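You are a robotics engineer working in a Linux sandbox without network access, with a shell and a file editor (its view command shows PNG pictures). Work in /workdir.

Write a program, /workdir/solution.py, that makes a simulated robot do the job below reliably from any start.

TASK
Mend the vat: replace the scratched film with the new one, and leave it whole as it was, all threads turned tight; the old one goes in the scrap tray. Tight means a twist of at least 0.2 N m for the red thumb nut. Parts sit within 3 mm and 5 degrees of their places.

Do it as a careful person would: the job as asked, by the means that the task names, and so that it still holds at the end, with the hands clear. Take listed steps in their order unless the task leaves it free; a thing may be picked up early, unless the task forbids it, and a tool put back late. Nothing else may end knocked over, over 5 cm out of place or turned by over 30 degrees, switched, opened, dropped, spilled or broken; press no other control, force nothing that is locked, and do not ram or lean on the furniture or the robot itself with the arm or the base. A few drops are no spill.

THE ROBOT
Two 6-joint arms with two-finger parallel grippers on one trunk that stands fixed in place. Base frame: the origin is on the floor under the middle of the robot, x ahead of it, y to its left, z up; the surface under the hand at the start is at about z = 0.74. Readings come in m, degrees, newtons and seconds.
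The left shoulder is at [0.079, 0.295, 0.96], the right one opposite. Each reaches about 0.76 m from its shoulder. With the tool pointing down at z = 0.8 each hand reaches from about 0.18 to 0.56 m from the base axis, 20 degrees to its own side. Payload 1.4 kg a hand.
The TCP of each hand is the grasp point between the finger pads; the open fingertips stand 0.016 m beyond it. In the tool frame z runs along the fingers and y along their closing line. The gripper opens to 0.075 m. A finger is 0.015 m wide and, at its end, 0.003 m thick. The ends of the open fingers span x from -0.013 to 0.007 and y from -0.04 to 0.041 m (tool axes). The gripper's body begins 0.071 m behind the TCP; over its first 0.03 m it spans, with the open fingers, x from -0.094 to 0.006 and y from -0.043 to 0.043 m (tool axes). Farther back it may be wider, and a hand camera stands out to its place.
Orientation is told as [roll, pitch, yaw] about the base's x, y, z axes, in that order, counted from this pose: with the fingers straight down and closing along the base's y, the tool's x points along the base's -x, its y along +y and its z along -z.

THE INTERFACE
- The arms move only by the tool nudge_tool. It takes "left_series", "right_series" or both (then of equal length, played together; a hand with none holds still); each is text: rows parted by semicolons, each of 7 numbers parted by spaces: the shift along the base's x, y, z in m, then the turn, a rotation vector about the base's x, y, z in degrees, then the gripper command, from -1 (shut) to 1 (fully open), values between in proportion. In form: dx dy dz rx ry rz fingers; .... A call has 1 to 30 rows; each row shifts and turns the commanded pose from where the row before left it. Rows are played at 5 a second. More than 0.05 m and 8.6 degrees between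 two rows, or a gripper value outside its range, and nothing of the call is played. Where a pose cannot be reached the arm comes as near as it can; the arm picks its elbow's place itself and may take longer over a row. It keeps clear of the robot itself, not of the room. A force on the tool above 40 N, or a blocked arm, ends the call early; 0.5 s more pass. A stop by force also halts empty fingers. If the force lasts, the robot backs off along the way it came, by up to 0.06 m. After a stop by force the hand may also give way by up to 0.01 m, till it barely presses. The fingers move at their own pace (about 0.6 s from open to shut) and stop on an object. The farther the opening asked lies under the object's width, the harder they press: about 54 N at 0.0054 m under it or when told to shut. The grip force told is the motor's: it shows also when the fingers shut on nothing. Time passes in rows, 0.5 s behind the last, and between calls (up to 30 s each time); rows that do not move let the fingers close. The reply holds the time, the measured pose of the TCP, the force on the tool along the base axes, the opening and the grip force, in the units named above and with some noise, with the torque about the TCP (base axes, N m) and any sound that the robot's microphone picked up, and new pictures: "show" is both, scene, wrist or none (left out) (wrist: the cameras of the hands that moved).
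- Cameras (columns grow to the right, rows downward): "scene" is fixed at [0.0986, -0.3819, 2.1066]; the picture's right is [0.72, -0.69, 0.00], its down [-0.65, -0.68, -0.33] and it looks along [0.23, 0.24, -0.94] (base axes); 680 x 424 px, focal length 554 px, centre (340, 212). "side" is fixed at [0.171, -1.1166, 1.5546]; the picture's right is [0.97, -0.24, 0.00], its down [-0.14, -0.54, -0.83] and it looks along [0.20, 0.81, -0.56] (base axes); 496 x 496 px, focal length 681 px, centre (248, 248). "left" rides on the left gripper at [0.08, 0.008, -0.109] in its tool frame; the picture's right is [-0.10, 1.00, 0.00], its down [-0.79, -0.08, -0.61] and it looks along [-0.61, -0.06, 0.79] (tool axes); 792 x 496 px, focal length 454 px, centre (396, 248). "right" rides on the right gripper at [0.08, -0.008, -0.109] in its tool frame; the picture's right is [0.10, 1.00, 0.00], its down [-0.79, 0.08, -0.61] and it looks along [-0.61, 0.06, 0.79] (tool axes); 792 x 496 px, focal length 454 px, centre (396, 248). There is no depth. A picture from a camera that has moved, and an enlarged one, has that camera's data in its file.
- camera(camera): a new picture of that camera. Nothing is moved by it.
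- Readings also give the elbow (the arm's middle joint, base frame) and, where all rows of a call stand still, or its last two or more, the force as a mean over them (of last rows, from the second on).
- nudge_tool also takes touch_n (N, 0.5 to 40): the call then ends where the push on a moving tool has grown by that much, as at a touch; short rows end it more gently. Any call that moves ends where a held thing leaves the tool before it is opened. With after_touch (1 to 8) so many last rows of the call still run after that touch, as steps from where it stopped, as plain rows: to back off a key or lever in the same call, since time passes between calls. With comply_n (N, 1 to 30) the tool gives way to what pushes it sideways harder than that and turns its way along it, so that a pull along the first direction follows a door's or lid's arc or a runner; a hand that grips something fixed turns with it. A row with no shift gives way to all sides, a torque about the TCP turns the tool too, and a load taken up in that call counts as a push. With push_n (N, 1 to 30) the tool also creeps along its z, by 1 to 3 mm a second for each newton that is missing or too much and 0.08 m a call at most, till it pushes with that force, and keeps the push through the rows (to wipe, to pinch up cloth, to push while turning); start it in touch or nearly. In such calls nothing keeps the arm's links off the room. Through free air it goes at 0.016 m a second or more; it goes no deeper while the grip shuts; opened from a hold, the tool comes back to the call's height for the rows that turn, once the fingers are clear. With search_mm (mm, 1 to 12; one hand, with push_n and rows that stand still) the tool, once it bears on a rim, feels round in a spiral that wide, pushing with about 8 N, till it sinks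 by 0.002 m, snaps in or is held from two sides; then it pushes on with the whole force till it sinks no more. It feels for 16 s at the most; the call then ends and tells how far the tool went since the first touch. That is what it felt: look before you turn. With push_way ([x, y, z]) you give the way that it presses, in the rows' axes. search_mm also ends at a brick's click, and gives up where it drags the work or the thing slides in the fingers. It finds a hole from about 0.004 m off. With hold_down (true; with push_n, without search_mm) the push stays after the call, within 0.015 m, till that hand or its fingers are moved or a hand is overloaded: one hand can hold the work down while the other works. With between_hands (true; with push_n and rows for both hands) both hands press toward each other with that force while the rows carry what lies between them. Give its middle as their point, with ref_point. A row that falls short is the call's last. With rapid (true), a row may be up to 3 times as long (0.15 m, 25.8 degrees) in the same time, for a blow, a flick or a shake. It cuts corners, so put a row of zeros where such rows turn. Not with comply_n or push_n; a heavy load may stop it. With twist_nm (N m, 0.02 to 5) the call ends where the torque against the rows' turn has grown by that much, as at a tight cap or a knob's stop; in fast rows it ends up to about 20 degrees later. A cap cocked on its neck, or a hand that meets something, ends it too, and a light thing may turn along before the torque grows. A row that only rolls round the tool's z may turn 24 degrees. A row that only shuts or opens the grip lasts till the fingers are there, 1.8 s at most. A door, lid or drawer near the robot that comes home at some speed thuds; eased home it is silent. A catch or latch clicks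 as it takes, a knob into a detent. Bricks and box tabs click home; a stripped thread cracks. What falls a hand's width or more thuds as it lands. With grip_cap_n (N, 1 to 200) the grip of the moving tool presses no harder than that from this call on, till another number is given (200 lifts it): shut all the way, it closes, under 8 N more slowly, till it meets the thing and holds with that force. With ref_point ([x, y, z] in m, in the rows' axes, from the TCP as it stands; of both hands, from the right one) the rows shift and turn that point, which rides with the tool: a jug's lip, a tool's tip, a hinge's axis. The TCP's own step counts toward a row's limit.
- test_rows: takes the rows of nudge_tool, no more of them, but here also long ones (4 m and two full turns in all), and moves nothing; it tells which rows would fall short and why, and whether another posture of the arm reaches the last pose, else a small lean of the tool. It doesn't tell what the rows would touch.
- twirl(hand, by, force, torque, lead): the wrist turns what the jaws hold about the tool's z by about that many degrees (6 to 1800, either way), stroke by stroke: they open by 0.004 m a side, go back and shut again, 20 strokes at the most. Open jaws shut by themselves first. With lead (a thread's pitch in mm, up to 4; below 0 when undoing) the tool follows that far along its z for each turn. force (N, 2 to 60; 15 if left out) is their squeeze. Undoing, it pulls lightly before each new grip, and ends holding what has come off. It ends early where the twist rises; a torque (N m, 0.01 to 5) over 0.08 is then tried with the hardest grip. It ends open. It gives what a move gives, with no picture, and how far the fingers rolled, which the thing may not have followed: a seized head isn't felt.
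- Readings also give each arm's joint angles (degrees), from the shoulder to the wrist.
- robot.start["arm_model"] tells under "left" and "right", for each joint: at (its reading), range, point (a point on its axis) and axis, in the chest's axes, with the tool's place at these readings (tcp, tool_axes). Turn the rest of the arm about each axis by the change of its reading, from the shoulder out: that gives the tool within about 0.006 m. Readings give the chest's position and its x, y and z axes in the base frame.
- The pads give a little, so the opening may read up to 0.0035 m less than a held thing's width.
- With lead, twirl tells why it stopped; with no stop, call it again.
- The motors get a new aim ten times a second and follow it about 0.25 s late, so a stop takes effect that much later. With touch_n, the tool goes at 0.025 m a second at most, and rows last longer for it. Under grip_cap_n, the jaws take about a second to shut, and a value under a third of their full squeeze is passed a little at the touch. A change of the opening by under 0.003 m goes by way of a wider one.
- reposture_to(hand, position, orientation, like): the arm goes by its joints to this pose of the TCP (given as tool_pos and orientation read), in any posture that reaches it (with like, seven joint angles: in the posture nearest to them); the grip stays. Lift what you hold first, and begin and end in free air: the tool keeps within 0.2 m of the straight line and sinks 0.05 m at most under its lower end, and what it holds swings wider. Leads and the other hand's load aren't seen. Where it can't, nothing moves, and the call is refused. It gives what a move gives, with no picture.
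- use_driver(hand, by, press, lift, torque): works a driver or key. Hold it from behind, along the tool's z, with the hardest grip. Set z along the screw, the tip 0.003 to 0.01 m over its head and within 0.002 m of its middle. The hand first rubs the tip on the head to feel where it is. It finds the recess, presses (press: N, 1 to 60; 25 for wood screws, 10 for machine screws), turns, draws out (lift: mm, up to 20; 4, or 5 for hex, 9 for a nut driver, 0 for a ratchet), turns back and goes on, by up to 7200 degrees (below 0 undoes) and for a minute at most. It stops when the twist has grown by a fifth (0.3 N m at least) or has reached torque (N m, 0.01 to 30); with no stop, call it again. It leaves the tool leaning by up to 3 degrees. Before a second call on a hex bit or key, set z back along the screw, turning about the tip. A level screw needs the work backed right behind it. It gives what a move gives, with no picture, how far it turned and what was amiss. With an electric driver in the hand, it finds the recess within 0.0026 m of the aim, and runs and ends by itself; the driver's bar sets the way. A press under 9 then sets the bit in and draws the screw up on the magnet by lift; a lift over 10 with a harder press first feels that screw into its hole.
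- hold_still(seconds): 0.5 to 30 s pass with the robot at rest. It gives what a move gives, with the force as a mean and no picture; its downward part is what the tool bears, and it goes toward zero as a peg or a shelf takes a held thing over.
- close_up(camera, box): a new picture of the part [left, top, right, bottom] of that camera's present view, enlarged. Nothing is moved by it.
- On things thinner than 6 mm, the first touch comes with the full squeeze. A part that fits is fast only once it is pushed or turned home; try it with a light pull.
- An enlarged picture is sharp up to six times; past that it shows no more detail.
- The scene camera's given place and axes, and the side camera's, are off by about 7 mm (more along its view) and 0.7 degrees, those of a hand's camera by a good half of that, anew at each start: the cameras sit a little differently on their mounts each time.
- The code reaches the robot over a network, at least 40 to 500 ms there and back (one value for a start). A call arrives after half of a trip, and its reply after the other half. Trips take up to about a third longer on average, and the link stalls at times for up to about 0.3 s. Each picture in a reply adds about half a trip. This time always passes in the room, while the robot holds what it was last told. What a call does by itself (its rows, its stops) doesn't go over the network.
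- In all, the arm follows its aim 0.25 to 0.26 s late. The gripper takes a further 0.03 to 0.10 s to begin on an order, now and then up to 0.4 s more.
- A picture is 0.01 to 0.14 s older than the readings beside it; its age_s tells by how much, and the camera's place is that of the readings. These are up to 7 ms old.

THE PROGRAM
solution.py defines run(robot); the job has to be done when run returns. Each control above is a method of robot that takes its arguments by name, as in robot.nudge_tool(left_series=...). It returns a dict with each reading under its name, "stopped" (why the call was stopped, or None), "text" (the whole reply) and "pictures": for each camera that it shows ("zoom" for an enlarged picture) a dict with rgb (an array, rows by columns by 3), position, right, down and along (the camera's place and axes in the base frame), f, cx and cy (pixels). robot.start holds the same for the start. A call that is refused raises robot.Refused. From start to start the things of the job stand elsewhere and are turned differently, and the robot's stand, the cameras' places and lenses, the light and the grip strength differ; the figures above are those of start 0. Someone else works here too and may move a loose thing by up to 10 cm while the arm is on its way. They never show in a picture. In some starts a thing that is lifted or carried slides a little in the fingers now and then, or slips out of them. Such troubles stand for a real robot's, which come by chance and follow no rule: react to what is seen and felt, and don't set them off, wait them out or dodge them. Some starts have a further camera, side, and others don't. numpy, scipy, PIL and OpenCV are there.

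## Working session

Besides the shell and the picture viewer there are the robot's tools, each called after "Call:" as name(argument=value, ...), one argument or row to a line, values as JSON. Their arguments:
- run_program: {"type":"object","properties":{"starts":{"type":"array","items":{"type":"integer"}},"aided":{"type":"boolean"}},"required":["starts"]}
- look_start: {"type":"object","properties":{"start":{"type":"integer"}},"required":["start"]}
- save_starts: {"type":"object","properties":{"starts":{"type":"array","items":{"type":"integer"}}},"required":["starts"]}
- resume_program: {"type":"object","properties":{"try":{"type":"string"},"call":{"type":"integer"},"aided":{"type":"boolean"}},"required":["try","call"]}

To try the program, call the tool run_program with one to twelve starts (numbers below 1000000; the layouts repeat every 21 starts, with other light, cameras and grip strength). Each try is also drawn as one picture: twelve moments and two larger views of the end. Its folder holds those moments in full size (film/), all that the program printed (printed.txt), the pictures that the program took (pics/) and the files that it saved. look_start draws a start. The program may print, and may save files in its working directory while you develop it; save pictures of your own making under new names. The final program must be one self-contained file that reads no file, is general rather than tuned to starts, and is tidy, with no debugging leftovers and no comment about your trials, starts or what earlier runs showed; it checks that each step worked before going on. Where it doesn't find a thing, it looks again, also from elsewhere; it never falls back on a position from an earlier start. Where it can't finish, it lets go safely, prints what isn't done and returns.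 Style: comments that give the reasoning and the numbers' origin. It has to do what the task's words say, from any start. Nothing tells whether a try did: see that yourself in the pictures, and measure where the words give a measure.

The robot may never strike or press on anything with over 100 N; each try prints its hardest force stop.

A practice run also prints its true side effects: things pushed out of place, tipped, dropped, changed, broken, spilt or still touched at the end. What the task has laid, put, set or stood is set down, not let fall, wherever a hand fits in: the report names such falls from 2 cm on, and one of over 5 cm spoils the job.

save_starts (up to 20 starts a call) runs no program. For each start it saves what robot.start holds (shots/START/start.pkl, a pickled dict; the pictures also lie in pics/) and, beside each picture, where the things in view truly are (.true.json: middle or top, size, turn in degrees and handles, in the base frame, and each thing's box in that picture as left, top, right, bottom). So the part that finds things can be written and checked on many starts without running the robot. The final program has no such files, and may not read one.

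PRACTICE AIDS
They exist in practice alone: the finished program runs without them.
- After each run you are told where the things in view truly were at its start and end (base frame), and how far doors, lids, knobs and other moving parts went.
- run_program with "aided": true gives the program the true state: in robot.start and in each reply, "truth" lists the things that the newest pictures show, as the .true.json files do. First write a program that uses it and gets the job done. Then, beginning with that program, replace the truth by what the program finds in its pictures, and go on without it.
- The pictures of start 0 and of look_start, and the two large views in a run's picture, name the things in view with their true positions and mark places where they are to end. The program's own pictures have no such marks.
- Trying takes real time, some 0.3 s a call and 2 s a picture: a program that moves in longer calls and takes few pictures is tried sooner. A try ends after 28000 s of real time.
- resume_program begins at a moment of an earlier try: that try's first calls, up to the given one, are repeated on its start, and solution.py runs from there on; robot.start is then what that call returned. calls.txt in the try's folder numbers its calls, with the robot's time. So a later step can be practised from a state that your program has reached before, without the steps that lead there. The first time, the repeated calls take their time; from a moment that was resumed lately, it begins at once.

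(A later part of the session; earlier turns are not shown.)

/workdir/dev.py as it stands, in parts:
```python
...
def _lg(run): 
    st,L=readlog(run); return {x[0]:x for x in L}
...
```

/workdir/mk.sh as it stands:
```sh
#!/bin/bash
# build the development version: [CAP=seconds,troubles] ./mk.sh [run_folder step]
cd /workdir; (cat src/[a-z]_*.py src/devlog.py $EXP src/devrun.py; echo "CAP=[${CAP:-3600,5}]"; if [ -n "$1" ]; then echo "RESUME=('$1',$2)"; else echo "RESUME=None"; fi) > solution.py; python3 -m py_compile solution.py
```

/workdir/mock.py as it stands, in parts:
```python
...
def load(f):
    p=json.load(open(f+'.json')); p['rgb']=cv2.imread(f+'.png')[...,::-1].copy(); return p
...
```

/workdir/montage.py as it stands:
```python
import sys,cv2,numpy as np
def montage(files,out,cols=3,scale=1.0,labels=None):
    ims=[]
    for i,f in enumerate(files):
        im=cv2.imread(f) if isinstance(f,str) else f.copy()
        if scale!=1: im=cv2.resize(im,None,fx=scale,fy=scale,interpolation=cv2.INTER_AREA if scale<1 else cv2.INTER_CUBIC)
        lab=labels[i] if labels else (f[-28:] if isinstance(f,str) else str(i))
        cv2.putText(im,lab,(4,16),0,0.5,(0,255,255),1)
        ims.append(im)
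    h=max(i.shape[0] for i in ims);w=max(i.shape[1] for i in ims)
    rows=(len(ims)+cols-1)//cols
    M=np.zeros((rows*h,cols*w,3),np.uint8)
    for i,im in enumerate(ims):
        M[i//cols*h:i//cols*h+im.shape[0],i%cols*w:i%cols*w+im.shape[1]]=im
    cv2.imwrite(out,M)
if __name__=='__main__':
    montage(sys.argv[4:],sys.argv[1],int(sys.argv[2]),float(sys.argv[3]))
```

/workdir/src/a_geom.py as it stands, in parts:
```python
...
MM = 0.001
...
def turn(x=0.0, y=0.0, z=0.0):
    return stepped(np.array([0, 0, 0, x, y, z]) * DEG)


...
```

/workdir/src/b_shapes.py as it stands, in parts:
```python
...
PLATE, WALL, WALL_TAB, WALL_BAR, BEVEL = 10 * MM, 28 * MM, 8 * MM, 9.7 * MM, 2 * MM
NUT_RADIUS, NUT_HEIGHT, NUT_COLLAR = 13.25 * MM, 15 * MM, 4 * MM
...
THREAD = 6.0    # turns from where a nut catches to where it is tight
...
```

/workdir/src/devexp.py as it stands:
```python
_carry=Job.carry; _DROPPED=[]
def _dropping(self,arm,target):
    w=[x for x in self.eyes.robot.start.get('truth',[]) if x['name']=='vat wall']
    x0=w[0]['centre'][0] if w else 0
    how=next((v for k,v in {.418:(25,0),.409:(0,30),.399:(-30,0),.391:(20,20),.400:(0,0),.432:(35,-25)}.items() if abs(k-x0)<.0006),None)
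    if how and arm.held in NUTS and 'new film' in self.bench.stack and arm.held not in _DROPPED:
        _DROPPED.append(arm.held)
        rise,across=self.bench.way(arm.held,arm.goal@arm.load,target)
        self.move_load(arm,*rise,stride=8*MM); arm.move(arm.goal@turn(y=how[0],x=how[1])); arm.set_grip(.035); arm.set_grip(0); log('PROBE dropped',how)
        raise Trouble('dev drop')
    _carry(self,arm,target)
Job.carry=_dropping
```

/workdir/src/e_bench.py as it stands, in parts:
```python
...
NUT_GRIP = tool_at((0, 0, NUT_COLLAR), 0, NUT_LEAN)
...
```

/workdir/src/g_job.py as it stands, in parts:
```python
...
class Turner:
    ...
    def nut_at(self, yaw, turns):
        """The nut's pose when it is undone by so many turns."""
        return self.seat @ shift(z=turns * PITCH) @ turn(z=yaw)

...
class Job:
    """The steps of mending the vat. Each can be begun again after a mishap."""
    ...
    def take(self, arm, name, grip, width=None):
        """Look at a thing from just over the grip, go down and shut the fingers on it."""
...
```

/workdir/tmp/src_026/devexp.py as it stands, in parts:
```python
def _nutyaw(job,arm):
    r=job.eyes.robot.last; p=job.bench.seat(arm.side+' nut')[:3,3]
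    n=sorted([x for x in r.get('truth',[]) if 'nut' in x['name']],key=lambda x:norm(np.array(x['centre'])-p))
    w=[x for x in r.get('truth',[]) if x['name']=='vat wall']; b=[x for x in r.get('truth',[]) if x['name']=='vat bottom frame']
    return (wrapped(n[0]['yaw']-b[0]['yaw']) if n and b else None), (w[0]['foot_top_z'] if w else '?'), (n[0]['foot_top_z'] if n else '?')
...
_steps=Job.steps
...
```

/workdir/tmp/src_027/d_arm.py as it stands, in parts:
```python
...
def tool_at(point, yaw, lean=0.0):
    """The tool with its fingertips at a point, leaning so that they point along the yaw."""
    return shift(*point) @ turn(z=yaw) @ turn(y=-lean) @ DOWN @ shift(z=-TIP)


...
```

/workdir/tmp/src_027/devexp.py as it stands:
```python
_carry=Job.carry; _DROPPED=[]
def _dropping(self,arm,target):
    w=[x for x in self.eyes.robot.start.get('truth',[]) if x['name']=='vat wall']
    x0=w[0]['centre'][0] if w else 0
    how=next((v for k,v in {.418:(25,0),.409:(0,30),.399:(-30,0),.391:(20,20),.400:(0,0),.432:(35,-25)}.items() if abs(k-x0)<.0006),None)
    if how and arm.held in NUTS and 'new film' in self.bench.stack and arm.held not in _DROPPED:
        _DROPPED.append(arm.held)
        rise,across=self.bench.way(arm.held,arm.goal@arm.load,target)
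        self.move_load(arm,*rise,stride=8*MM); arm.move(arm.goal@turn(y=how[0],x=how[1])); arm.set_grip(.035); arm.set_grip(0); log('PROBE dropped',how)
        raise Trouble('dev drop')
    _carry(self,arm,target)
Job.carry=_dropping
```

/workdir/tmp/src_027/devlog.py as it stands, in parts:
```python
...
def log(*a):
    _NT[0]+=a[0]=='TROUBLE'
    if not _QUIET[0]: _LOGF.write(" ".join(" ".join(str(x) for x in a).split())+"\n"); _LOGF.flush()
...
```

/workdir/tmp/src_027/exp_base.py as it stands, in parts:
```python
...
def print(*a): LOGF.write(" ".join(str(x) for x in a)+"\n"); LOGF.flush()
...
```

```bash
cd /workdir && ls runs/026_start9 tmp | tr '\n' ' ' | cut -c1-2500; echo; cat tmp/src_026/devexp.py | head -80
```

```text
runs/026_start9: calls.txt ck00.pkl ck01.pkl ck02.pkl ck03.pkl ck04.pkl ck05.pkl ck06.pkl ck07.pkl ck08.pkl ck09.pkl ck10.pkl ck11.pkl ck99.pkl film film.png log.pkl out.txt pics printed.txt snap solution.py  tmp: KM.pkl __pycache__ a.py b.py bench.py body.npz body.py body2.py c.py ch.py ck.py d.py devexp_025.py dims.py dist.py e.py e0.py e1.py e2.py e3.py e4.py exp_move.py fails_drop.pkl final.py fing.py fing2.py jl.py jumps.py ld.py leans.py lever.py m.png m1.jpg m1.png m2.jpg maps.py mc.py mc.sh mc0.pkl mc1.pkl mcd.py mcv.py mcw.py mcx.py mcy.py merits.py mkbench.py mnt.py mnt2.py mock0 mock1 mock10 mock11 mock12 mock13 mock14 mock15 mock16 mock17 mock18 mock19 mock2 mock20 mock22 mock26 mock3 mock4 mock47 mock5 mock6 mock7 mock8 mock9 mockall.txt nl.py obs.pkl obs12.pkl obs14.pkl obs19.pkl obs9.pkl out.txt own.py pat.py pat2.py plot.py pr.py rect.py reg.py rel.pkl seebench.pkl settles.py sil.pkl src_019 src_020 src_021 src_022 src_026 src_027 sv.py t.py t2.py t3.py t4.py t5.py t6.py t7.py tight.py tr.py turns.py turns2.py turns20.py v1.py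 v2.py why.py wz.py x.png 

def _nutyaw(job,arm):
    r=job.eyes.robot.last; p=job.bench.seat(arm.side+' nut')[:3,3]
    n=sorted([x for x in r.get('truth',[]) if 'nut' in x['name']],key=lambda x:norm(np.array(x['centre'])-p))
    w=[x for x in r.get('truth',[]) if x['name']=='vat wall']; b=[x for x in r.get('truth',[]) if x['name']=='vat bottom frame']
    return (wrapped(n[0]['yaw']-b[0]['yaw']) if n and b else None), (w[0]['foot_top_z'] if w else '?'), (n[0]['foot_top_z'] if n else '?')
_Z={}; _RES=[0]
Turner.at=lambda self,yaw,turns: self.nut_at(yaw, np.clip(turns, -20, THREAD + 0.5)) @ NUT_GRIP
def _hold(job,arm,name):
    job.other(arm).withdraw()
    if name=='wall': return job.take(arm,"wall",tab_grip(arm),2*TAB_HALF)
    job.take(arm,name,turn(z=90-90*arm.outward)@tool_at((-109*MM,0,3.5*MM),0,35),2*TAB_HALF)
def _work(job,arm,ops,hold='wall',lift=0):
    """ops: list of (target undone turns or ('by',d), step degrees or 0 for fast)"""
    holder,nut=job.other(arm),arm.side+' nut'; U=job.bench.undone
    _hold(job,holder,hold); t=job.grip_seated_nut(arm,nut)
    if lift: holder.move(shift(z=lift*MM)@holder.goal,stride=3*MM); state(holder,'PROBE pressed')
    def sync():
        y=_nutyaw(job,arm)[0]
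        if y is not None:
            z=_Z.setdefault(nut,y-360*U[nut]); U[nut]+=wrapped(y-z-360*U[nut])/360
    sync(); yaw=None
    for target,step in ops:
        if isinstance(target,tuple): target=U[nut]+target[1]
        o=[]; hard=0; sign=np.sign(target-U[nut]); n=0
        while sign*(target-U[nut])>1.5/360 and hard<1 and n<150:
            n+=1; end=t.high if sign>0 else t.low
            if yaw is None or abs(end-yaw)<3:
                yaw=t.low if sign>0 else t.high; t.regrip(yaw,U[nut],anchor=True); sync(); o.append('|')
            d=sign*min(abs(end-yaw),abs(target-U[nut])*360,step or 170)
            if step: arm.follow([t.at(yaw+d,U[nut])])
            elif not arm.follow(t.sweep(yaw+d,U[nut],d/360),rapid=True,**({'twist_nm':.22} if sign<0 else {})): hard=1
            yaw+=d; U[nut]+=d/360; sync(); o.append('%d:%d'%(round(U[nut]*360),round(arm.twist*100)))
            if hard>=1: yaw=None
            hard+=(arm.twist>.55)+.34*(arm.twist>.4)
        log('PROBE',arm.side[0],round(target,2),*o,*_nutyaw(job,arm)[1:])
    job.release(arm)
    if lift: holder.move(shift(z=-lift*MM)@holder.goal,stride=3*MM)
    job.release(holder)
_steps=Job.steps
def _more(self):
    s=_steps(self); l,r=self.arms
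    w=[x for x in self.eyes.robot.start.get('truth',[]) if x['name']=='vat wall']
    x0=w[0]['centre'][0] if w else float(_os.environ.get('X0',.418))
    T=(-.8,10); F=(.15,0); N=(-.2,7); X=[F,N,(-11.5,0),(('by',.17),0),(('by',-.3),6),(('by',.05),3)]
    W=lambda *v:[('work',_work,self,*x) for x in v]; S=lambda *i:[s[k] for k in i]
    def seat(name,z,yaw=0): return [('seat',lambda: SEATS.update({name:shift(z=z*MM)@turn(z=yaw)}))]
    V={.418:s[:10]+S(14)+W((r,X,'base')),
       .409:s[:11]+S(14)+W((r,X,'new film')),
       .399:s[:12]+S(14)+W((r,X,'ring')),
       .391:s[:13]+S(14)+W((r,[F,N,(-3,0),(('by',.17),0),(('by',-.3),6),(('by',.05),3)],'base')),
       .400:s[:4]+W((l,[(5,0)]),(r,[(.5,0)]),(r,[F,N,T,(.5,0)],'wall',7),(r,[F,N,T],'wall',-25))}
    k=min(V,key=lambda a:abs(a-x0)); log('PROBE VAR',k)
    return V[k]
Job.steps=_more
```

```bash
cd /workdir && for d in runs/026_start*; do echo "== $d"; grep -E "PROBE|TROUBLE" $d/out.txt | cut -c1-330 | head -14; done
```

```text
== runs/026_start12
PROBE VAR 0.4
PROBE l 5 | 169:-8 199:-3 | 368:-2 398:-3 | 568:-5 598:-4 | 767:-1 797:-2 | 967:-5 996:-2 | 1166:-1 1196:-3 | 1366:-5 1396:-8 | 1565:-3 1595:-4 | 1765:-3 1794:-3 | 1800:3 [0.77, 0.798] [0.803, 0.818]
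PROBE r 0.5 | 169:-3 180:-6 [0.77, 0.798] [0.798, 0.813]
228 414.9 l PROBE pressed miss [-0.2 0.7 -5.1 0.4 0.4 0. ] F [1.2, 0.5, -0.4] tz 0.05 o 0.0278
PROBE r 0.15 | 55:1 [0.77, 0.799] [0.798, 0.813]
PROBE r -0.2 48:5 40:3 34:2 27:4 20:4 13:13 7:21 1:30 0:78 [0.77, 0.799] [0.798, 0.813]
PROBE r -0.8 0:52 | 0:67 [0.77, 0.799] [0.798, 0.813]
PROBE r 0.5 2:-21 | 172:-6 180:-3 [0.77, 0.799] [0.798, 0.813]
279 502.7 l PROBE pressed miss [ 0.2 -0.7 23.6 -0.9 0. 0.1] F [-4.9, 1.3, 12.8] tz -0.15 o 0.0278
PROBE r 0.15 | 54:-1 [0.77, 0.798] [0.798, 0.813]
PROBE r -0.2 47:4 41:9 34:4 27:9 20:10 14:18 7:23 1:36 0:62 [0.77, 0.798] [0.798, 0.813]
PROBE r -0.8 0:42 | -1:60 [0.77, 0.798] [0.798, 0.813]
== runs/026_start14
PROBE VAR 0.409
PROBE r 0.15 | 1791:2 1761:1 | 1591:-3 1561:0 | 1392:0 1362:1 | 1192:-1 1162:-1 | 992:5 962:3 | 793:0 763:2 | 593:0 564:5 | 394:4 364:8 | 196:0 166:5 | 54:-3 [0.74, 0.768] [0.798, 0.813]
PROBE r -0.2 47:4 40:7 33:4 26:2 19:2 12:1 5:2 -2:2 -9:1 -15:20 -22:20 -29:21 -31:38 | -30:28 -31:49 -31:87 [0.74, 0.768] [0.798, 0.813]
PROBE r -11.5 -31:62 [0.74, 0.768] [0.8, 0.815]
PROBE r 0.08 13:-2 30:-5 [0.74, 0.768] [0.798, 0.813]
TROUBLE work stopped in row 3 (right hand): the held thing left the tool; the commanded pose is now the measured one
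PROBE r 0.15 | 54:-5 [0.74, 0.768] [0.798, 0.813]
PROBE r -0.2 47:3 40:7 33:2 26:0 19:-1 12:5 5:1 -2:-1 -9:12 -15:13 -22:21 -25:24 | -30:20 -31:42 -31:69 [0.74, 0.768] [0.798, 0.813]
PROBE r -11.5 -31:44 -31:9 [0.74, 0.768] [0.798, 0.813]
PROBE r 0.08 | 30:-5 [0.74, 0.768] [0.798, 0.813]
TROUBLE work the nut is not between the fingers
PROBE r 0.15 | 54:-3 [0.74, 0.768] [0.798, 0.813]
PROBE r -0.2 47:4 40:1 33:1 26:4 19:3 12:-3 5:6 -2:6 -9:3 -15:14 -22:18 -26:20 | -31:32 -31:37 -30:62 [0.74, 0.768] [0.798, 0.813]
PROBE r -11.5 -25:-14 [0.74, 0.768] [0.798, 0.813]
== runs/026_start15
PROBE VAR 0.399
PROBE r 0.15 | 1789:-3 1760:4 | 1590:6 1560:7 | 1391:-6 1360:-1 | 1191:0 1162:1 | 992:7 961:-1 | 792:0 761:1 | 592:4 561:-1 | 392:1 361:-2 | 191:-1 162:1 | 56:7 53:2 [0.74, 0.768] [0.798, 0.813]
PROBE r -0.2 46:2 39:-1 33:6 25:0 18:3 11:2 4:-1 -2:10 -9:11 -16:16 -22:23 -27:48 -27:72 [0.74, 0.768] [0.798, 0.813]
PROBE r -11.5 | -24:-18 [0.74, 0.768] [0.798, 0.813]
PROBE r 0.1 | 35:-1 37:-3 [0.74, 0.768] [0.798, 0.813]
PROBE r -0.2 32:5 26:7 20:4 14:-4 8:1 2:3 -4:7 -10:17 -15:7 -21:20 | -24:19 -27:42 -27:70 [0.74, 0.768] [0.798, 0.813]
PROBE r -0.03 -27:23 -27:2 -26:-20 -23:-17 -20:-22 -18:-24 | -16:-14 -13:-15 -10:-18 [0.74, 0.768] [0.798, 0.813]
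== runs/026_start19
PROBE VAR 0.391
TROUBLE take off the wall stopped in row 12 (left hand): the held thing left the tool; the commanded pose is now the measured one
TROUBLE put on the new film the new film is not where it should be
TROUBLE put on the new film the new film does not go onto the studs
TROUBLE work something is in the way of the left hand
== runs/026_start9
PROBE VAR 0.418
PROBE r 0.15 | 1790:4 1760:1 | 1591:-1 1561:3 | 1391:2 1361:8 | 1192:3 1162:3 | 993:1 963:3 | 794:2 764:6 | 595:2 564:3 | 395:5 365:2 | 196:-1 165:1 | 55:-1 [0.74, 0.768] [0.799, 0.814]
PROBE r -0.2 48:2 41:-1 34:-3 27:1 20:3 13:5 7:5 0:19 -6:26 -12:37 -11:27 -11:54 -11:61 [0.74, 0.768] [0.799, 0.815]
PROBE r -11.5 | -8:-18 [0.74, 0.768] [0.798, 0.813]
PROBE r 0.15 | 52:1 [0.74, 0.768] [0.798, 0.813]
PROBE r -0.16 47:0 41:2 35:4 29:7 23:-2 17:0 11:1 6:12 0:19 -6:20 | -10:20 -12:42 -11:62 [0.74, 0.768] [0.798, 0.813]
PROBE r 0.02 -11:19 -11:-13 -10:-22 -7:-23 -4:-24 -1:-22 | 1:-17 4:-9 7:-3 [0.74, 0.768] [0.798, 0.813]
```

```bash
cd /workdir && tail -22 tmp/devexp_025.py | cut -c1-260; for d in runs/025_start{8,9,11} runs/024_start{8,11,16}; do echo "== $d"; grep -E "PROBE|TROUBLE" $d/out.txt | sed -E 's/(\| [0-9]{3,4}:-?[0-9]+ [0-9]{3,4}:-?[0-9]+ ){3,}/... /' | cut -c1-420 | head -11; done
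```

```text
    arm.start_afresh(); arm.grip=arm.opening; arm.anchor(); arm.move(t.at(0,0)); job.release(arm); job.release(holder)
_steps=Job.steps
def _more(self):
    s=_steps(self); l,r=self.arms
    w=[x for x in self.eyes.robot.start.get('truth',[]) if x['name']=='vat wall']
    x0=w[0]['centre'][0] if w else float(_os.environ.get('X0',.418))
    T=(-.8,10); B=(.15,8); F=(.15,0); N=(-.1,6)
    W=lambda *v:[('work',_work,self,*x) for x in v]; S=lambda *i:[s[k] for k in i]
    def seat(name,z,yaw=0): return [('seat',lambda: SEATS.update({name:shift(z=z*MM)@turn(z=yaw)}))]
    aside=[('aside',self.put_aside,'old film')]; on=lambda n:[('on '+n,self.put_on,n)]
    one=S(13,14)+W((r,[F,N,T,(.3,0),F,N,T]))
    V={.418:s[:9]+[('rethread',_rethread,self,'old film')]+S(11,12)+one,
       .400:s[:9]+seat('wall',20)+S(12)+S(13,14)+W((r,[F,N,T,(-3,0)])),
       .409:s[:9]+seat('new film',20)+S(10,12)+one,
       .491:s[:10]+[('press',_pressed,self,'new film')]+S(11,12)+one,
       .391:s[:9]+aside+S(10,11,12)+one+W((l,[F,N,T]),(r,[(.3,0),F,N,T])),
       .473:s[:10]+seat('new film',10,180)+S(10,11,12)+one,
       .399:s[:15]+W((l,[(.5,0)]),(r,[(.5,0)]))+[('twirl',_twirl,self,r,500),('twirl',_twirl,self,l,500)]+W((r,[B]),(l,[B])),
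       .537:s[:11],.565:s[:11]}
    k=min(V,key=lambda a:abs(a-x0)); log('PROBE VAR',k)
    return V[k]
Job.steps=_more
== runs/025_start8
PROBE VAR 0.491
377 648.9 l PROBE pressed miss [-0.6 -1.3 0.4 -1.7 0.7 -0.2] F [-5.5, 5.0, 25.0] tz 0.06 o 0.0114
PROBE r 0.15 | 1760:0 | 1561:3 | 1361:3 | 1161:5 | 962:3 | 762:1 | 562:3 | 363:6 | 163:0 | 54:5 [0.77, 0.798]
PROBE r -0.1 48:3 42:4 36:6 31:6 24:1 18:4 13:3 6:5 1:6 -5:4 -12:4 -17:8 -23:8 -30:4 -35:2 [0.77, 0.798]
PROBE r -0.8 | -45:3 -55:5 -64:9 -74:7 -85:9 -95:5 -105:5 -114:12 -124:7 -134:7 -144:8 -154:7 -164:10 -174:1 -184:3 -194:8 -204:10 -205:41 -205:34 -205:86 [0.77, 0.802]
PROBE r 0.3 -14:5 | 108:-3 [0.769, 0.802]
PROBE r 0.15 55:-3 [0.769, 0.801]
PROBE r -0.1 49:2 43:5 37:8 31:3 25:1 19:3 13:2 7:4 1:2 -4:4 -11:-1 | -16:5 -22:0 -28:4 -34:-1 -36:2 [0.769, 0.801]
PROBE r -0.8 -46:3 -56:-2 -66:3 -76:4 -86:3 -96:5 -106:2 -116:7 -126:6 -136:8 -146:4 -156:6 -166:5 -176:10 -186:11 -196:5 -206:3 -210:15 | -219:7 -228:7 -237:9 -248:12 -257:8 -267:6 -273:54 -273:42 -273:88 [0.769, 0.804]
== runs/025_start9
PROBE VAR 0.418
PROBE r 0.15 | 1761:2 | 1561:0 | 1362:3 | 1162:-3 | 962:2 | 761:3 | 562:3 | 362:3 | 161:-5 | 55:12 [0.77, 0.798]
PROBE r -0.1 49:9 43:9 37:8 31:7 26:14 19:13 13:11 7:3 1:7 -4:8 -10:12 -15:17 -20:27 -26:38 -28:51 -27:83 [0.77, 0.8]
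PROBE r -0.8 | -27:72 [0.77, 0.798]
PROBE r 0.3 -26:-31 | 107:-3 [0.77, 0.798]
PROBE r 0.15 55:1 [0.77, 0.798]
PROBE r -0.1 49:1 43:1 37:5 31:-2 25:-1 19:3 13:0 7:-1 1:4 -5:5 -10:13 -16:17 -21:26 | -25:31 -28:48 -28:45 -28:29 -28:36 -28:64 [0.77, 0.798]
PROBE r -0.8 -28:61 [0.77, 0.798]
== runs/025_start11
PROBE VAR 0.473
PROBE r 0.15 | 1760:0 | 1561:-2 | 1362:6 | 1162:0 | 962:0 | 763:3 | 563:8 | 364:-1 | 164:4 | 54:3 [0.77, 0.798]
PROBE r -0.1 48:-1 43:2 36:3 31:5 25:6 18:7 12:6 6:7 1:6 -5:5 -11:3 -17:5 -23:3 -29:9 -35:6 [0.77, 0.798]
PROBE r -0.8 | -44:9 -54:0 -64:6 -74:4 -84:5 -94:2 -104:6 -113:4 -123:1 -133:0 -143:6 -153:8 -163:1 -173:6 -183:10 -193:1 -202:3 -209:38 -209:82 [0.769, 0.802]
PROBE r 0.3 -26:5 | 108:3 [0.769, 0.802]
PROBE r 0.15 54:5 [0.769, 0.802]
PROBE r -0.1 48:2 43:4 37:6 31:2 24:0 19:5 12:3 6:-6 1:1 -6:2 -12:4 -18:0 -24:3 -27:-1 | -33:-4 -35:7 [0.769, 0.801]
PROBE r -0.8 -46:7 -56:5 -65:1 -75:3 -86:7 -95:5 -105:9 -115:7 -125:6 -135:3 -145:3 -155:3 -165:5 -175:5 -185:13 -195:7 -205:11 -215:13 -225:13 | -234:7 -243:13 -253:9 -263:11 -271:43 -272:40 -272:64 [0.769, 0.803]
== runs/024_start8
PROBE VAR 0.491
PROBE l 1 | 1761:3 | 1562:4 | 1363:3 | 1164:0 | 965:4 | 765:2 | 566:0 | 366:3 | 361:1 [0.77, 0.798]
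PROBE r 0.25 | 1761:3 | 1561:2 | 1361:1 | 1162:3 | 962:-1 | 763:6 | 563:1 | 363:2 | 164:3 | 91:0 [0.77, 0.798]
PROBE r -0.8 85:4 79:-1 73:4 67:-3 61:2 55:1 49:4 43:3 37:-2 31:-1 25:3 19:0 13:1 7:-1 1:7 -4:4 -10:3 -17:3 -22:-1 -29:4 -33:5 | -39:4 -45:2 -51:12 -57:3 -63:6 -69:5 -75:8 -80:7 -86:10 -92:13 -98:12 -104:6 -110:8 -116:12 -122:10 -128:10 -134:12 -140:9 -146:6 -152:14 -158:14 -164:14 -169:13 -176:9 -182:9 -187:13 -194:11 -199:13 -200:57 [0.769, 0.799]
PROBE l 0.25 | 162:8 | 91:6 [0.769, 0.798]
PROBE l -0.8 85:0 79:2 73:5 67:1 61:5 55:2 50:7 43:-4 37:4 31:-1 25:4 19:2 13:8 7:3 2:5 -2:28 -2:43 -2:78 [0.77, 0.798]
== runs/024_start11
PROBE VAR 0.473
PROBE r 1 | 1760:7 | 1561:3 | 1361:-2 | 1162:2 | 962:-1 | 762:0 | 562:3 | 363:6 | 361:6 [0.77, 0.798]
PROBE l 0.25 | 1760:4 | 1562:4 | 1363:3 | 1163:4 | 965:-6 | 765:3 | 565:2 | 366:0 | 166:5 | 92:-5 90:5 [0.77, 0.798]
PROBE l -0.8 84:1 78:4 72:6 66:6 60:6 54:0 48:1 42:2 36:0 30:2 24:-1 18:-1 12:3 6:7 0:6 -5:9 -11:-4 -18:3 -24:7 -30:6 | -35:2 -41:7 -47:5 -53:7 -58:6 -65:1 -70:5 -76:3 -82:8 -88:9 -94:7 -100:4 -106:9 -111:4 -117:12 -123:8 -129:3 -135:10 -141:10 -147:4 -152:7 -158:9 -164:11 -170:3 -176:17 -182:9 -187:13 -194:10 -200:22 -201:49 -201:89 [0.769, 0.799]
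== runs/024_start16
PROBE VAR 0.48
PROBE l 0.15 | 1760:-2 | 1561:5 | 1362:1 | 1163:4 | 964:0 | 765:2 | 566:2 | 367:-1 | 169:5 | 55:-2 [0.77, 0.798]
PROBE r 0.15 | 1761:8 | 1561:5 | 1362:7 | 1162:1 | 963:0 | 763:3 | 563:-1 | 364:-7 | 164:5 | 54:4 [0.77, 0.798]
PROBE r 0.03 48:-3 42:1 36:1 30:1 24:3 18:-1 12:3 [0.77, 0.798]
PROBE l 0.03 | 50:-5 44:-1 38:-2 32:5 26:4 20:4 14:-3 11:2 [0.77, 0.798]
PROBE l -0.8 5:-1 -1:4 -7:8 -12:4 -19:9 -25:11 -30:8 -36:6 -42:8 -48:2 -54:14 -60:10 -66:6 -72:9 -78:11 -83:10 -90:8 -95:10 -101:14 -107:14 -113:15 -119:13 -125:8 -131:20 -137:18 -142:12 | -146:13 -152:13 -158:15 -164:15 -170:15 -175:18 -181:16 -187:20 -193:10 -195:72 [0.77, 0.798]
```

```bash
cd /workdir && grep -A14 "^def _more" runs/024_start16/solution.py | cut -c1-250 | tail -11; for d in runs/024_start{16,66,20,19,15,14,12,9} runs/025_start{15,19}; do echo "== $d"; grep -E "PROBE|TROUBLE|Error" $d/out.txt | sed -E 's/(\| [0-9]{3,4}:-?[0-9]+ ){3,}/... /' | cut -c1-400 | tail -n +2 | head -10; done | cut -c1-400 | head -90
```

```text
    T=(-.8,6); B=(.15,6); F=(.25,0)
    W=lambda *v:[('work',_work,self,*x) for x in v]; S=lambda *i:[s[k] for k in i]
    slow=W((l,[(1,0)]),(r,[F,T]),(l,[F,T])); probes=W((l,[B,T]),(r,[B,T]))
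    V={.418:s[:7]+S(13,14)+slow,
       .400:s[:7]+S(13,14,15,16,17)+probes,
       .409:s[:4]+W((l,[(1.55,0)]),(r,[(1.55,0)]))+S(16,17)+probes,
       .399:s[:8]+S(12,13,14)+slow,
       .391:s[:9]+S(11,12,13,14)+slow,
       .473:s[:15]+W((r,[(1,0)]),(l,[F,T]),(r,[F,T])),
       .480:s[:15]+W((l,[(.15,0)]),(r,[(.15,0),(.03,6)]),(l,[(.03,6),T]),(r,[T])),
       .531:s[:15]+slow,
== runs/024_start16
PROBE l 0.15 ... | 55:-2 [0.77, 0.798]
PROBE r 0.15 ... | 54:4 [0.77, 0.798]
PROBE r 0.03 48:-3 42:1 36:1 30:1 24:3 18:-1 12:3 [0.77, 0.798]
PROBE l 0.03 | 50:-5 44:-1 38:-2 32:5 26:4 20:4 14:-3 11:2 [0.77, 0.798]
PROBE l -0.8 5:-1 -1:4 -7:8 -12:4 -19:9 -25:11 -30:8 -36:6 -42:8 -48:2 -54:14 -60:10 -66:6 -72:9 -78:11 -83:10 -90:8 -95:10 -101:14 -107:14 -113:15 -119:13 -125:8 -131:20 -137:18 -142:12 | -146:13 -152:13 -158:15 -164:15 -170:15 -175:18 -181:16 -187:20 -193:10 -195:72 [0.77, 0.798]
Traceback (most recent call last): File "solution.py", line 2112, in run job=Job(Logged(robot)); job.run() ~~~~~~~^^ File "solution.py", line 1506, in run if not self.persist(title, *step): ~~~~~~~~~~~~^^^^^^^^^^^^^^ File "solution.py", line 1519, in persist step(*arguments) ~~~~^^^^^^^^^^^^ File "solution.py", line 2064, in _work if step: arm.follow([t.at(yaw+d,U[nut])]) ~~~~~~~~~~^^^^^^^^^^^^^^^
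== runs/024_start66
353 735.3 l PROBE pressed miss [-0.2 -0.7 26.1 0.2 -0.1 -0. ] F [-1.5, -0.6, 9.4] tz -0.05 o 0.0114
379 788.9 l PROBE pressed miss [-0.1 -0.6 25.6 -0. -0.1 0.1] F [-2.9, 1.4, 8.9] tz -0.04 o 0.0114
406 840.7 l PROBE pressed miss [ 1.1 0.3 24.5 0.1 -0.3 -0. ] F [-2.2, 1.4, 7.2] tz -0.05 o 0.0096
PROBE l 1 ... [0.77, 0.798]
PROBE r 0.25 ... | 90:5 [0.77, 0.798]
PROBE r -0.8 86:13 79:15 73:6 67:9 61:9 55:8 49:10 43:9 37:10 31:13 26:11 20:12 14:9 7:15 4:12 | -2:5 -8:7 -14:4 -20:5 -26:5 -32:9 -38:4 -44:3 -50:9 -56:12 -62:11 -68:2 -74:8 -79:6 -85:12 -91:10 -97:4 -103:7 -109:11 -115:9 -122:10 -127:6 -133:6 -139:13 -145:15 -151:13 -157:10 -163:11 -169:11 -175:11 | -180:10 -185:16 -192:14 -198:16 -204:11 -205:69 [0.769, 0.799]
PROBE l 0.25 | 162:2 | 91:5 [0.769, 0.798]
Traceback (most recent call last): File "solution.py", line 2112, in run job=Job(Logged(robot)); job.run() ~~~~~~~^^ File "solution.py", line 1506, in run if not self.persist(title, *step): ~~~~~~~~~~~~^^^^^^^^^^^^^^ File "solution.py", line 1519, in persist step(*arguments) ~~~~^^^^^^^^^^^^ File "solution.py", line 2064, in _work if step: arm.follow([t.at(yaw+d,U[nut])]) ~~~~~~~~~~^^^^^^^^^^^^^^^
== runs/024_start20
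PROBE l 0.25 ... | 91:-3 [0.77, 0.798]
PROBE l -0.8 85:2 79:6 73:3 67:4 61:1 55:4 49:5 43:4 37:1 31:4 25:4 20:7 15:19 9:26 3:33 -2:38 -2:79 [0.77, 0.798]
PROBE l 0.15 -2:-5 1:-29 7:-20 13:-18 20:-10 26:-1 32:1 38:-1 44:-1 50:-6 54:3 [0.77, 0.798]
PROBE l -0.8 49:3 43:5 37:5 31:7 25:6 20:14 14:12 9:30 3:36 -2:39 -2:99 [0.77, 0.798]
== runs/024_start19
TROUBLE put on the sealing ring stopped in row 10 (left hand): the held thing left the tool; the commanded pose is now the measured one
TROUBLE start the left nut the left nut is not where it should be
PROBE l 1 ... [0.77, 0.798]
PROBE r 0.25 ... | 90:1 [0.77, 0.798]
PROBE r -0.8 84:6 78:7 72:5 66:3 60:2 54:2 48:3 42:3 36:5 30:4 25:5 19:7 13:15 8:39 3:26 -2:51 -2:77 [0.77, 0.798]
PROBE l 0.25 | 161:5 | 90:7 [0.77, 0.798]
PROBE l -0.8 84:3 78:1 72:7 66:5 60:8 54:3 48:4 42:0 36:5 30:5 24:2 18:4 13:7 6:5 1:4 -5:17 -10:30 -16:43 -22:25 -22:72 [0.77, 0.798]
== runs/024_start15
PROBE l 1 ... [0.77, 0.798]
PROBE r 0.25 ... | 90:-2 [0.77, 0.798]
PROBE r -0.8 84:4 79:3 73:4 67:5 60:-3 55:1 49:-1 42:-1 36:1 30:-1 25:5 18:1 12:4 6:4 0:3 -5:4 -11:3 -17:3 -23:7 -29:13 -34:19 | -38:23 -44:28 -43:35 -43:26 -43:53 -44:85 [0.77, 0.798]
PROBE l 0.25 | 161:3 | 90:2 [0.77, 0.798]
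PROBE l -0.8 84:2 78:6 72:3 66:2 60:-3 54:4 48:-1 42:3 36:-1 31:4 25:4 19:10 14:11 9:26 4:36 -2:29 -2:64 [0.77, 0.798]
== runs/024_start14
PROBE l 1.55 ... [0.77, 0.798]
PROBE r 1.55 ... [0.77, 0.798]
PROBE l 0.15 | 2:-29 7:-27 13:-24 20:-15 26:-7 33:-6 39:-4 45:-2 51:-6 54:-3 [0.77, 0.798]
PROBE l -0.8 49:2 43:4 37:4 31:4 25:8 19:11 14:24 9:22 3:28 0:37 | 0:44 0:44 0:35 0:53 [0.77, 0.798]
PROBE r 0.15 | 3:-29 9:-29 16:-12 23:-9 29:-2 35:-2 41:-3 47:-6 54:4 [0.77, 0.798]
PROBE r -0.8 48:7 42:3 36:1 30:1 25:11 19:10 14:23 8:26 2:30 | 0:30 0:36 0:49 0:80 [0.77, 0.798]
== runs/024_start12
PROBE l 0.15 | 3:-23 9:-26 15:-23 22:-9 29:-4 35:-8 41:3 47:1 53:0 [0.77, 0.798]
PROBE l -0.8 47:4 42:5 36:5 31:8 25:3 19:16 14:20 10:23 6:22 | 3:30 0:44 0:47 0:35 0:35 0:69 [0.77, 0.798]
PROBE r 0.15 | 4:-25 10:-25 17:-22 23:-12 30:-10 36:-1 42:-4 48:0 54:-7 [0.77, 0.798]
PROBE r -0.8 49:-3 43:5 37:5 31:4 26:9 20:9 14:20 9:24 7:21 | 4:31 0:56 [0.77, 0.798]
== runs/024_start9
PROBE l 1 ... [0.77, 0.798]
PROBE r 0.25 ... | 91:-3 [0.77, 0.798]
PROBE r -0.8 85:1 79:0 73:-4 67:2 61:-4 55:3 49:2 43:1 37:1 31:0 25:4 20:12 15:19 9:27 3:30 -2:40 -2:36 -2:32 -3:52 -2:72 [0.77, 0.798]
PROBE l 0.25 | 160:4 | 90:4 [0.77, 0.798]
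PROBE l -0.8 84:-2 78:3 72:5 66:5 60:1 54:4 48:-1 42:6 36:4 30:3 25:9 19:14 13:18 8:29 3:34 -2:56 [0.77, 0.798]
== runs/025_start15
TROUBLE take off the sealing ring stopped in row 12 (left hand): the held thing left the tool; the commanded pose is now the measured one
TROUBLE start the left nut something is in the way of the left hand
PROBE l 0.5 ... [0.77, 0.798]
PROBE r 0.5 ... [0.77, 0.798]
PROBE twirl -140.0 40.0 t: 1501.2 left_tool_pos: [0.4188, 0.2112, 0.7966] left_orientation: [-4.7, -33.1, -96.1] left_wrist_force: [-0.2, -0.5, -0.4] left_mean force: [-0.05, -0.27, -0.05] left_ft_torque: [-0.02, -0.01, 0.05] left_opening: 0.0279 left_finger_force: 54.7 left_joint angles: [5.6, 36.6, 0.0, 100.7, 48.8, 57.1, -93.7] left_elbow: [0.236, 0.2831, 1.172] right_tool_pos: [0.3828, -0.0059
PROBE twirl 40.0 -85.0 t: 1563.5 left_tool_pos: [0.419, 0.2114, 0.7969] left_orientation: [-4.7, -33.0, -96.2] left_wrist_force: [0.0, 0.2, 1.3] left_mean force: [-0.01, -0.3, 0.13] left_ft_torque: [-0.01, -0.02, 0.01] left_opening: 0.0279 left_finger_force: 54.5 left_joint angles: [5.6, 36.5, 0.0, 100.6, 48.9, 57.2, -93.8] left_elbow: [0.236, 0.2831, 1.172] right_tool_pos: [0.3828, -0.0045, 0.822
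PROBE twirl 162.0 -40.0 t: 1646.4 left_tool_pos: [0.4192, 0.1971, 0.8194] left_orientation: [1.7, 2.4, -6.2] left_wrist_force: [0.8, -0.3, 0.0] left_mean force: [1.09, -0.09, 0.06] left_ft_torque: [-0.01, 0.03, 0.01] left_opening: 0.0597 left_finger_force: 0.1 left_joint angles: [15.5, 41.9, 0.0, 85.0, 55.8, 91.3, 9.3] left_elbow: [0.2491, 0.2482, 1.1569] right_tool_pos: [0.3856, -0.0154, 0.8019] 
PROBE twirl -40.0 -38.0 t: 1660.1 left_tool_pos: [0.4193, 0.1976, 0.8201] left_orientation: [1.2, 3.0, -14.7] left_wrist_force: [-0.5, 0.2, -0.2] left_mean force: [-0.74, 0.09, -0.18] left_ft_torque: [-0.03, -0.02, -0.04] left_opening: 0.0399 left_finger_force: 0.0 left_joint angles: [16.3, 42.2, 0.0, 84.3, 56.4, 91.1, 1.5] left_elbow: [0.2489, 0.2451, 1.1562] right_tool_pos: [0.3856, -0.0153, 0.8
PROBE r 0.15 | 229:15 221:12 213:14 205:9 197:14 189:14 181:17 174:13 166:2 158:15 150:19 142:11 134:22 126:22 121:46 121:43 121:67 [0.769, 0.798]
PROBE l 0.15 | 338:63 [0.77, 0.798]
== runs/025_start19
PROBE r 0.15 ... | 54:3 [0.77, 0.798]
PROBE r -0.1 48:3 43:2 36:6 30:7 24:3 18:4 12:7 6:2 1:6 -5:2 -12:2 -17:3 -23:5 -29:5 -34:5 | -35:-1 [0.77, 0.799]
PROBE r -0.8 -45:0 -55:12 -65:2 -75:7 -84:7 -95:10 -104:9 -114:7 -124:11 -134:9 -144:9 -154:11 -164:9 -174:10 -184:7 -194:6 -204:7 -206:48 -207:31 -206:75 [0.769, 0.802]
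PROBE r 0.3 -13:-2 | 108:0 [0.769, 0.801]
PROBE r 0.15 55:2 [0.77, 0.801]
PROBE r -0.1 49:-4 43:2 37:-2 31:-4 25:-5 19:2 13:4 7:-4 1:-3 -4:7 -11:-4 | -17:1 -23:-3 -29:-3 -35:2 [0.77, 0.8]
PROBE r -0.8 -45:5 -55:1 -65:8 -75:2 -85:1 -95:6 -105:5 -115:-3 -125:6 -135:7 -145:13 -155:0 -165:3 -175:3 -185:1 -195:12 -205:8 -211:12 | -219:4 -230:7 -240:5 -249:4 -259:4 -263:53 -262:59 [0.769, 0.803]
PROBE l 0.15 ... | 55:6 [0.769, 0.798]
PROBE l -0.1 48:8 43:7 37:8 31:6 25:8 19:5 13:7 8:4 2:9 -4:9 -10:4 -16:3 -22:8 -28:7 -33:7 | -35:5 [0.769, 0.798]
PROBE l -0.8 -35:56 [0.769, 0.798]
```

```bash
cd /workdir && grep -E "PROBE|Error" runs/025_start19/out.txt | tail -5 | cut -c1-420; for d in runs/022_start{48,52,59,63}; do echo == $d; grep -iE "PROBE|break" $d/out.txt | cut -c1-260 | head -6; done; grep -o "PROBE twirl.*" runs/025_start15/out.txt | sed -E 's/left_tool_pos.*chest axes//' | cut -c1-700; python3 - <<'E'
exec(open('/workdir/dev.py').read())
L=_lg('runs/027_start85')
r=[x[3] for x in L.values() if x[3].get('truth')][-1]
for t in r['truth']:
    if 'nut' in t['name'] or 'wall' in t['name'] and 'vat' in t['name']: print(t)
E
```

```text
PROBE l -0.8 -35:56 [0.769, 0.798]
PROBE r 0.3 | -63:-5 | 107:-3 [0.77, 0.798]
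PROBE r 0.15 55:2 [0.77, 0.798]
PROBE r -0.1 48:-2 42:-1 36:5 30:3 24:1 19:4 13:0 7:1 2:3 -4:6 -10:4 -16:9 -22:3 -28:6 -34:9 -36:-1 [0.77, 0.798]
PROBE r -0.8 -46:5 -56:6 -63:12 | -72:11 -82:11 -92:4 -102:5 -112:3 -121:11 -131:12 -141:14 -151:10 -161:10 -171:8 -181:7 -191:15 -195:43 -195:40 -195:76 [0.77, 0.799]
== runs/022_start48
== STEP 18 probe left call 616 t 1222.1 real 2706
PROBE left before ('-26', [0.769, 0.798])
PROBE left gripped ('-26', [0.769, 0.798]) 0.03
PROBE left 1 -0.04@-26 -0.03@-25 -0.03@-24 -0.01@-23 -0.05@-22 -0.01@-21 -0.06@-20 0.01@-19 [0.769, 0.798]
PROBE left 3 -0.03@-16 -0.01@-13 -0.06@-10 -0.05@-7 -0.04@-4 -0.06@-1 -0.09@2 -0.06@5 0.02@8 -0.04@11 -0.06@14 -0.06@17 [0.769, 0.798]
PROBE left -3 0.05@15 0.07@12 0.07@9 0.02@6 0.02@4 0.06@1 0.07@-2 0.04@-5 0.05@-8 0.07@-11 0.06@-14 0.10@-17 [0.769, 0.798]
== runs/022_start52
== STEP 18 probe left call 668 t 1283.8 real 2891
PROBE left before ('92', [0.769, 0.798])
PROBE left gripped ('92', [0.769, 0.798]) 0.0
PROBE left 1 -0.03@92 -0.04@93 -0.05@94 -0.03@95 -0.06@96 -0.03@97 -0.08@98 -0.02@99 [0.769, 0.798]
PROBE left 3 -0.05@102 -0.04@105 -0.04@108 0.00@111 -0.03@114 -0.04@117 -0.02@120 0.00@123 -0.03@126 0.03@129 -0.03@132 -0.09@135 [0.769, 0.798]
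PROBE left -3 0.02@132 0.07@130 0.07@127 0.06@124 0.07@121 0.06@118 0.04@115 0.00@112 0.06@109 0.09@106 0.05@103 0.03@100 [0.769, 0.798]
== runs/022_start59
== STEP 18 probe left call 634 t 1312.6 real 2831
PROBE left before ('20', [0.77, 0.798])
PROBE left gripped ('20', [0.77, 0.798]) -0.04
PROBE left 1 -0.05@21 0.01@22 0.00@23 -0.01@24 -0.03@25 -0.06@26 -0.02@27 -0.06@28 [0.77, 0.798]
PROBE left 3 -0.03@31 -0.03@34 -0.05@36 -0.08@39 -0.06@42 0.00@46 -0.05@49 -0.08@52 -0.02@55 -0.04@58 -0.05@61 -0.03@64 [0.769, 0.798]
PROBE left -3 0.06@62 0.00@58 0.05@56 0.06@53 0.04@50 0.05@47 0.03@44 0.06@41 0.07@38 0.09@35 0.04@32 0.06@29 [0.77, 0.798]
== runs/022_start63
== STEP 18 probe left call 649 t 1228.8 real 2791
PROBE left before ('25', [0.77, 0.798])
PROBE left gripped ('25', [0.77, 0.798]) 0.07
PROBE left 1 0.01@25 -0.02@26 0.01@27 -0.03@28 0.02@29 0.01@30 -0.05@31 -0.04@32 [0.77, 0.798]
PROBE left 3 -0.06@35 -0.08@38 0.03@41 -0.13@44 -0.08@47 -0.08@50 -0.01@53 0.00@56 0.00@59 -0.08@62 -0.02@65 0.04@68 [0.77, 0.798]
PROBE left -3 0.04@66 0.00@63 0.03@60 0.04@57 0.05@54 0.03@51 0.05@48 0.00@45 0.06@42 0.09@39 0.03@36 0.14@33 [0.77, 0.798]
PROBE twirl -140.0 40.0 t: 1501.2 left_tool_pos: [0.4188, 0.2112, 0.7966] left_orientation: [-4.7, -33.1, -96.1] left_wrist_force: [-0.2, -0.5, -0.4] left_mean force: [-0.05, -0.27, -0.05] left_ft_torque: [-0.02, -0.01, 0.05] left_opening: 0.0279 left_finger_force: 54.7 left_joint angles: [5.6, 36.6, 0.0, 100.7, 48.8, 57.1, -93.7] left_elbow: [0.236, 0.2831, 1.172] right_tool_pos: [0.3828, -0.0059, 0.8251] right_orientation: [-0.7, 1.6, -56.9] right_wrist_force: [0.6, 0.6, 0.5] right_mean force: [0.37, 0.31, 0.12] righ
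PROBE twirl 40.0 -85.0 t: 1563.5 left_tool_pos: [0.419, 0.2114, 0.7969] left_orientation: [-4.7, -33.0, -96.2] left_wrist_force: [0.0, 0.2, 1.3] left_mean force: [-0.01, -0.3, 0.13] left_ft_torque: [-0.01, -0.02, 0.01] left_opening: 0.0279 left_finger_force: 54.5 left_joint angles: [5.6, 36.5, 0.0, 100.6, 48.9, 57.2, -93.8] left_elbow: [0.236, 0.2831, 1.172] right_tool_pos: [0.3828, -0.0045, 0.822] right_orientation: [-1.2, 1.9, -62.9] right_wrist_force: [0.1, 0.4, 0.7] right_mean force: [0.4, 0.24, -0.23] right_ft_to
PROBE twirl 162.0 -40.0 t: 1646.4 left_tool_pos: [0.4192, 0.1971, 0.8194] left_orientation: [1.7, 2.4, -6.2] left_wrist_force: [0.8, -0.3, 0.0] left_mean force: [1.09, -0.09, 0.06] left_ft_torque: [-0.01, 0.03, 0.01] left_opening: 0.0597 left_finger_force: 0.1 left_joint angles: [15.5, 41.9, 0.0, 85.0, 55.8, 91.3, 9.3] left_elbow: [0.2491, 0.2482, 1.1569] right_tool_pos: [0.3856, -0.0154, 0.8019] right_orientation: [0.5, -36.0, 83.5] right_wrist_force: [-0.4, 0.6, 0.7] right_mean force: [-0.32, -0.16, 0.57] right_ft_to
PROBE twirl -40.0 -38.0 t: 1660.1 left_tool_pos: [0.4193, 0.1976, 0.8201] left_orientation: [1.2, 3.0, -14.7] left_wrist_force: [-0.5, 0.2, -0.2] left_mean force: [-0.74, 0.09, -0.18] left_ft_torque: [-0.03, -0.02, -0.04] left_opening: 0.0399 left_finger_force: 0.0 left_joint angles: [16.3, 42.2, 0.0, 84.3, 56.4, 91.1, 1.5] left_elbow: [0.2489, 0.2451, 1.1562] right_tool_pos: [0.3856, -0.0153, 0.8019] right_orientation: [0.5, -36.0, 83.5] right_wrist_force: [-0.1, 0.7, 0.8] right_mean force: [-0.21, -0.22, 0.29] right_
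{'name': 'vat wall', 'centre': [0.517, 0.135, 0.784], 'size': [0.236, 0.12, 0.028], 'yaw': -36.0, 'tilt': 0, 'foot_top_z': [0.77, 0.798]}
{'name': 'red thumb nut', 'centre': [0.434, 0.195, 0.805], 'size': [0.027, 0.027, 0.015], 'yaw': 3.0, 'tilt': 0, 'foot_top_z': [0.798, 0.813]}
{'name': 'red thumb nut', 'centre': [0.599, 0.074, 0.805], 'size': [0.027, 0.027, 0.015], 'yaw': 96.0, 'tilt': 0, 'foot_top_z': [0.798, 0.813]}
```

```bash
cd /workdir && cp src/devexp.py tmp/devexp_027.py && python3 - <<'E'
s=open('tmp/src_026/devexp.py').read()
s=s[:s.index('_steps=Job.steps')]
s=s.replace('''    job.take(arm,name,turn(''','''    if name=='nut':
        u=max(job.bench.undone[arm.side+' nut'],0)*MM
        return job.take(arm,"wall",turn(z=90-90*arm.outward)@tool_at((-99*MM,0,WALL+NUT_COLLAR+2*MM+u),0,35),2*NUT_RADIUS)
    job.take(arm,name,turn(''')
s=s.replace("Turner.at=lambda self,yaw,turns: self.nut_at(yaw, np.clip(turns, -20, THREAD + 0.5)) @ NUT_GRIP\n","")
s=s.replace("o.append('%d:%d'%(round(U[nut]*360),round(arm.twist*100)))","o.append('%d:%d'%(round(U[nut]*360),round(arm.twist*100))+'^'*max(0,round((_nutyaw(job,arm)[1][-1] if _nutyaw(job,arm)[1]!='?' else 0)*1000)-798))")
s+='''_steps=Job.steps
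def _more(self):
    s=_steps(self); l,r=self.arms
    w=[x for x in self.eyes.robot.start.get('truth',[]) if x['name']=='vat wall']
    x0=w[0]['centre'][0] if w else float(_os.environ.get('X0',.4))
    T=(-.9,10); F=(.15,0); B=(('by',.03),2); B2=(('by',.08),6)
    W=lambda *v:[('work',_work,self,*x) for x in v]
    V={.400:s[:15]+W((l,[F,T,(('by',.62),0)]),(r,[F,T]),(l,[T,B,B2,T]),(r,[T,B,B2,T])),
       .409:s[:15]+W((l,[F,(.03,8)]),(r,[F,(-.15,10)]),(l,[(-.3,10)]),(r,[T]),(l,[T,B,B2,T]),(r,[T,B,B2,T])),
       .391:s[:15]+W((l,[(1,0)]),(r,[F,T,B,B2,T],'nut'),(l,[F,T,B,B2,T],'nut')),
       .480:s[:15]+W((l,[F,(.05,8)]),(r,[F,T],'nut'),(l,[T,B,B2,T],'nut'),(r,[T,B,B2,T],'nut'))}
    k=min(V,key=lambda a:abs(a-x0))
    if abs(k-x0)>.0006: return s
    log('PROBE VAR',k)
    return V[k]
Job.steps=_more
'''
open('src/devexp.py','w').write(s)
import json
for i in range(21): print(i,[x['centre'][0] for x in json.load(open(f'shots/{i}/pics/000_scene.true.json'))['things'] if x['name']=='vat wall'],end='; ')
E
EXP=src/devexp.py CAP=5400,12 ./mk.sh; X0=.391 EXP=src/devexp.py timeout 280 python3 mock.py 19 2>&1 | tail -4 | cut -c1-200; grep -E "PROBE|TROUBLE|Trace" tmp/mock19/out.txt | cut -c1-160 | head -14; EXP=src/devexp.py CAP=5400,12 ./mk.sh
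```

```text
0 [0.57]; 1 [0.516]; 2 [0.498]; 3 [0.531]; 4 [0.5]; 5 [0.537]; 6 [0.369]; 7 [0.565]; 8 [0.49]; 9 [0.418]; 10 [0.511]; 11 [0.473]; 12 [0.4]; 13 [0.432]; 14 [0.409]; 15 [0.399]; 16 [0.48]; 17 [0.52]; 18 [0.534]; 19 [0.392]; 20 [0.506]; The vat is mended.
19 t 1197 cpu 74 tests 86 ['base', 'new film', 'ring', 'wall'] {'left nut': np.float64(0.0), 'right nut': np.float64(0.0002296216551959181)} home [12. -9.  5.] tray 1
PROBE VAR 0.391
PROBE l 1 | 1790:0 1760:0 | 1590:0 1560:0 | 1390:0 1360:0 | 1190:0 1160:0 | 990:0 960:0 | 790:0 760:0 | 590:0 560:0 | 390:0 360:0 ? ?
PROBE r 0.15 | 1790:0 1760:0 | 1590:0 1560:0 | 1390:0 1360:0 | 1190:0 1160:0 | 990:0 960:0 | 790:0 760:0 | 590:0 560:0 | 390:0 360:0 | 190:0 160:0 | 54:0 ? ?
PROBE r -0.9 44:0 34:0 24:0 14:0 4:0 -6:60 ? ?
PROBE r 0.01 -4:0 -2:0 0:0 2:0 4:0 ? ?
PROBE r 0.09 10:0 16:0 22:0 28:0 33:0 ? ?
PROBE r -0.9 23:0 13:0 3:0 -7:60 ? ?
PROBE l 0.15 | 190:0 160:0 | 54:0 ? ?
PROBE l -0.9 44:0 34:0 24:0 14:0 4:0 -6:60 ? ?
PROBE l 0.01 -4:0 -2:0 0:0 2:0 4:0 ? ?
PROBE l 0.09 10:0 16:0 22:0 28:0 33:0 ? ?
PROBE l -0.9 23:0 13:0 3:25 -7:60 ? ?
```

```bash
cd /workdir && sed -i 's/\.391:s/.3915:s/' src/devexp.py && EXP=src/devexp.py CAP=5400,12 ./mk.sh
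```

```text
(no output)
```

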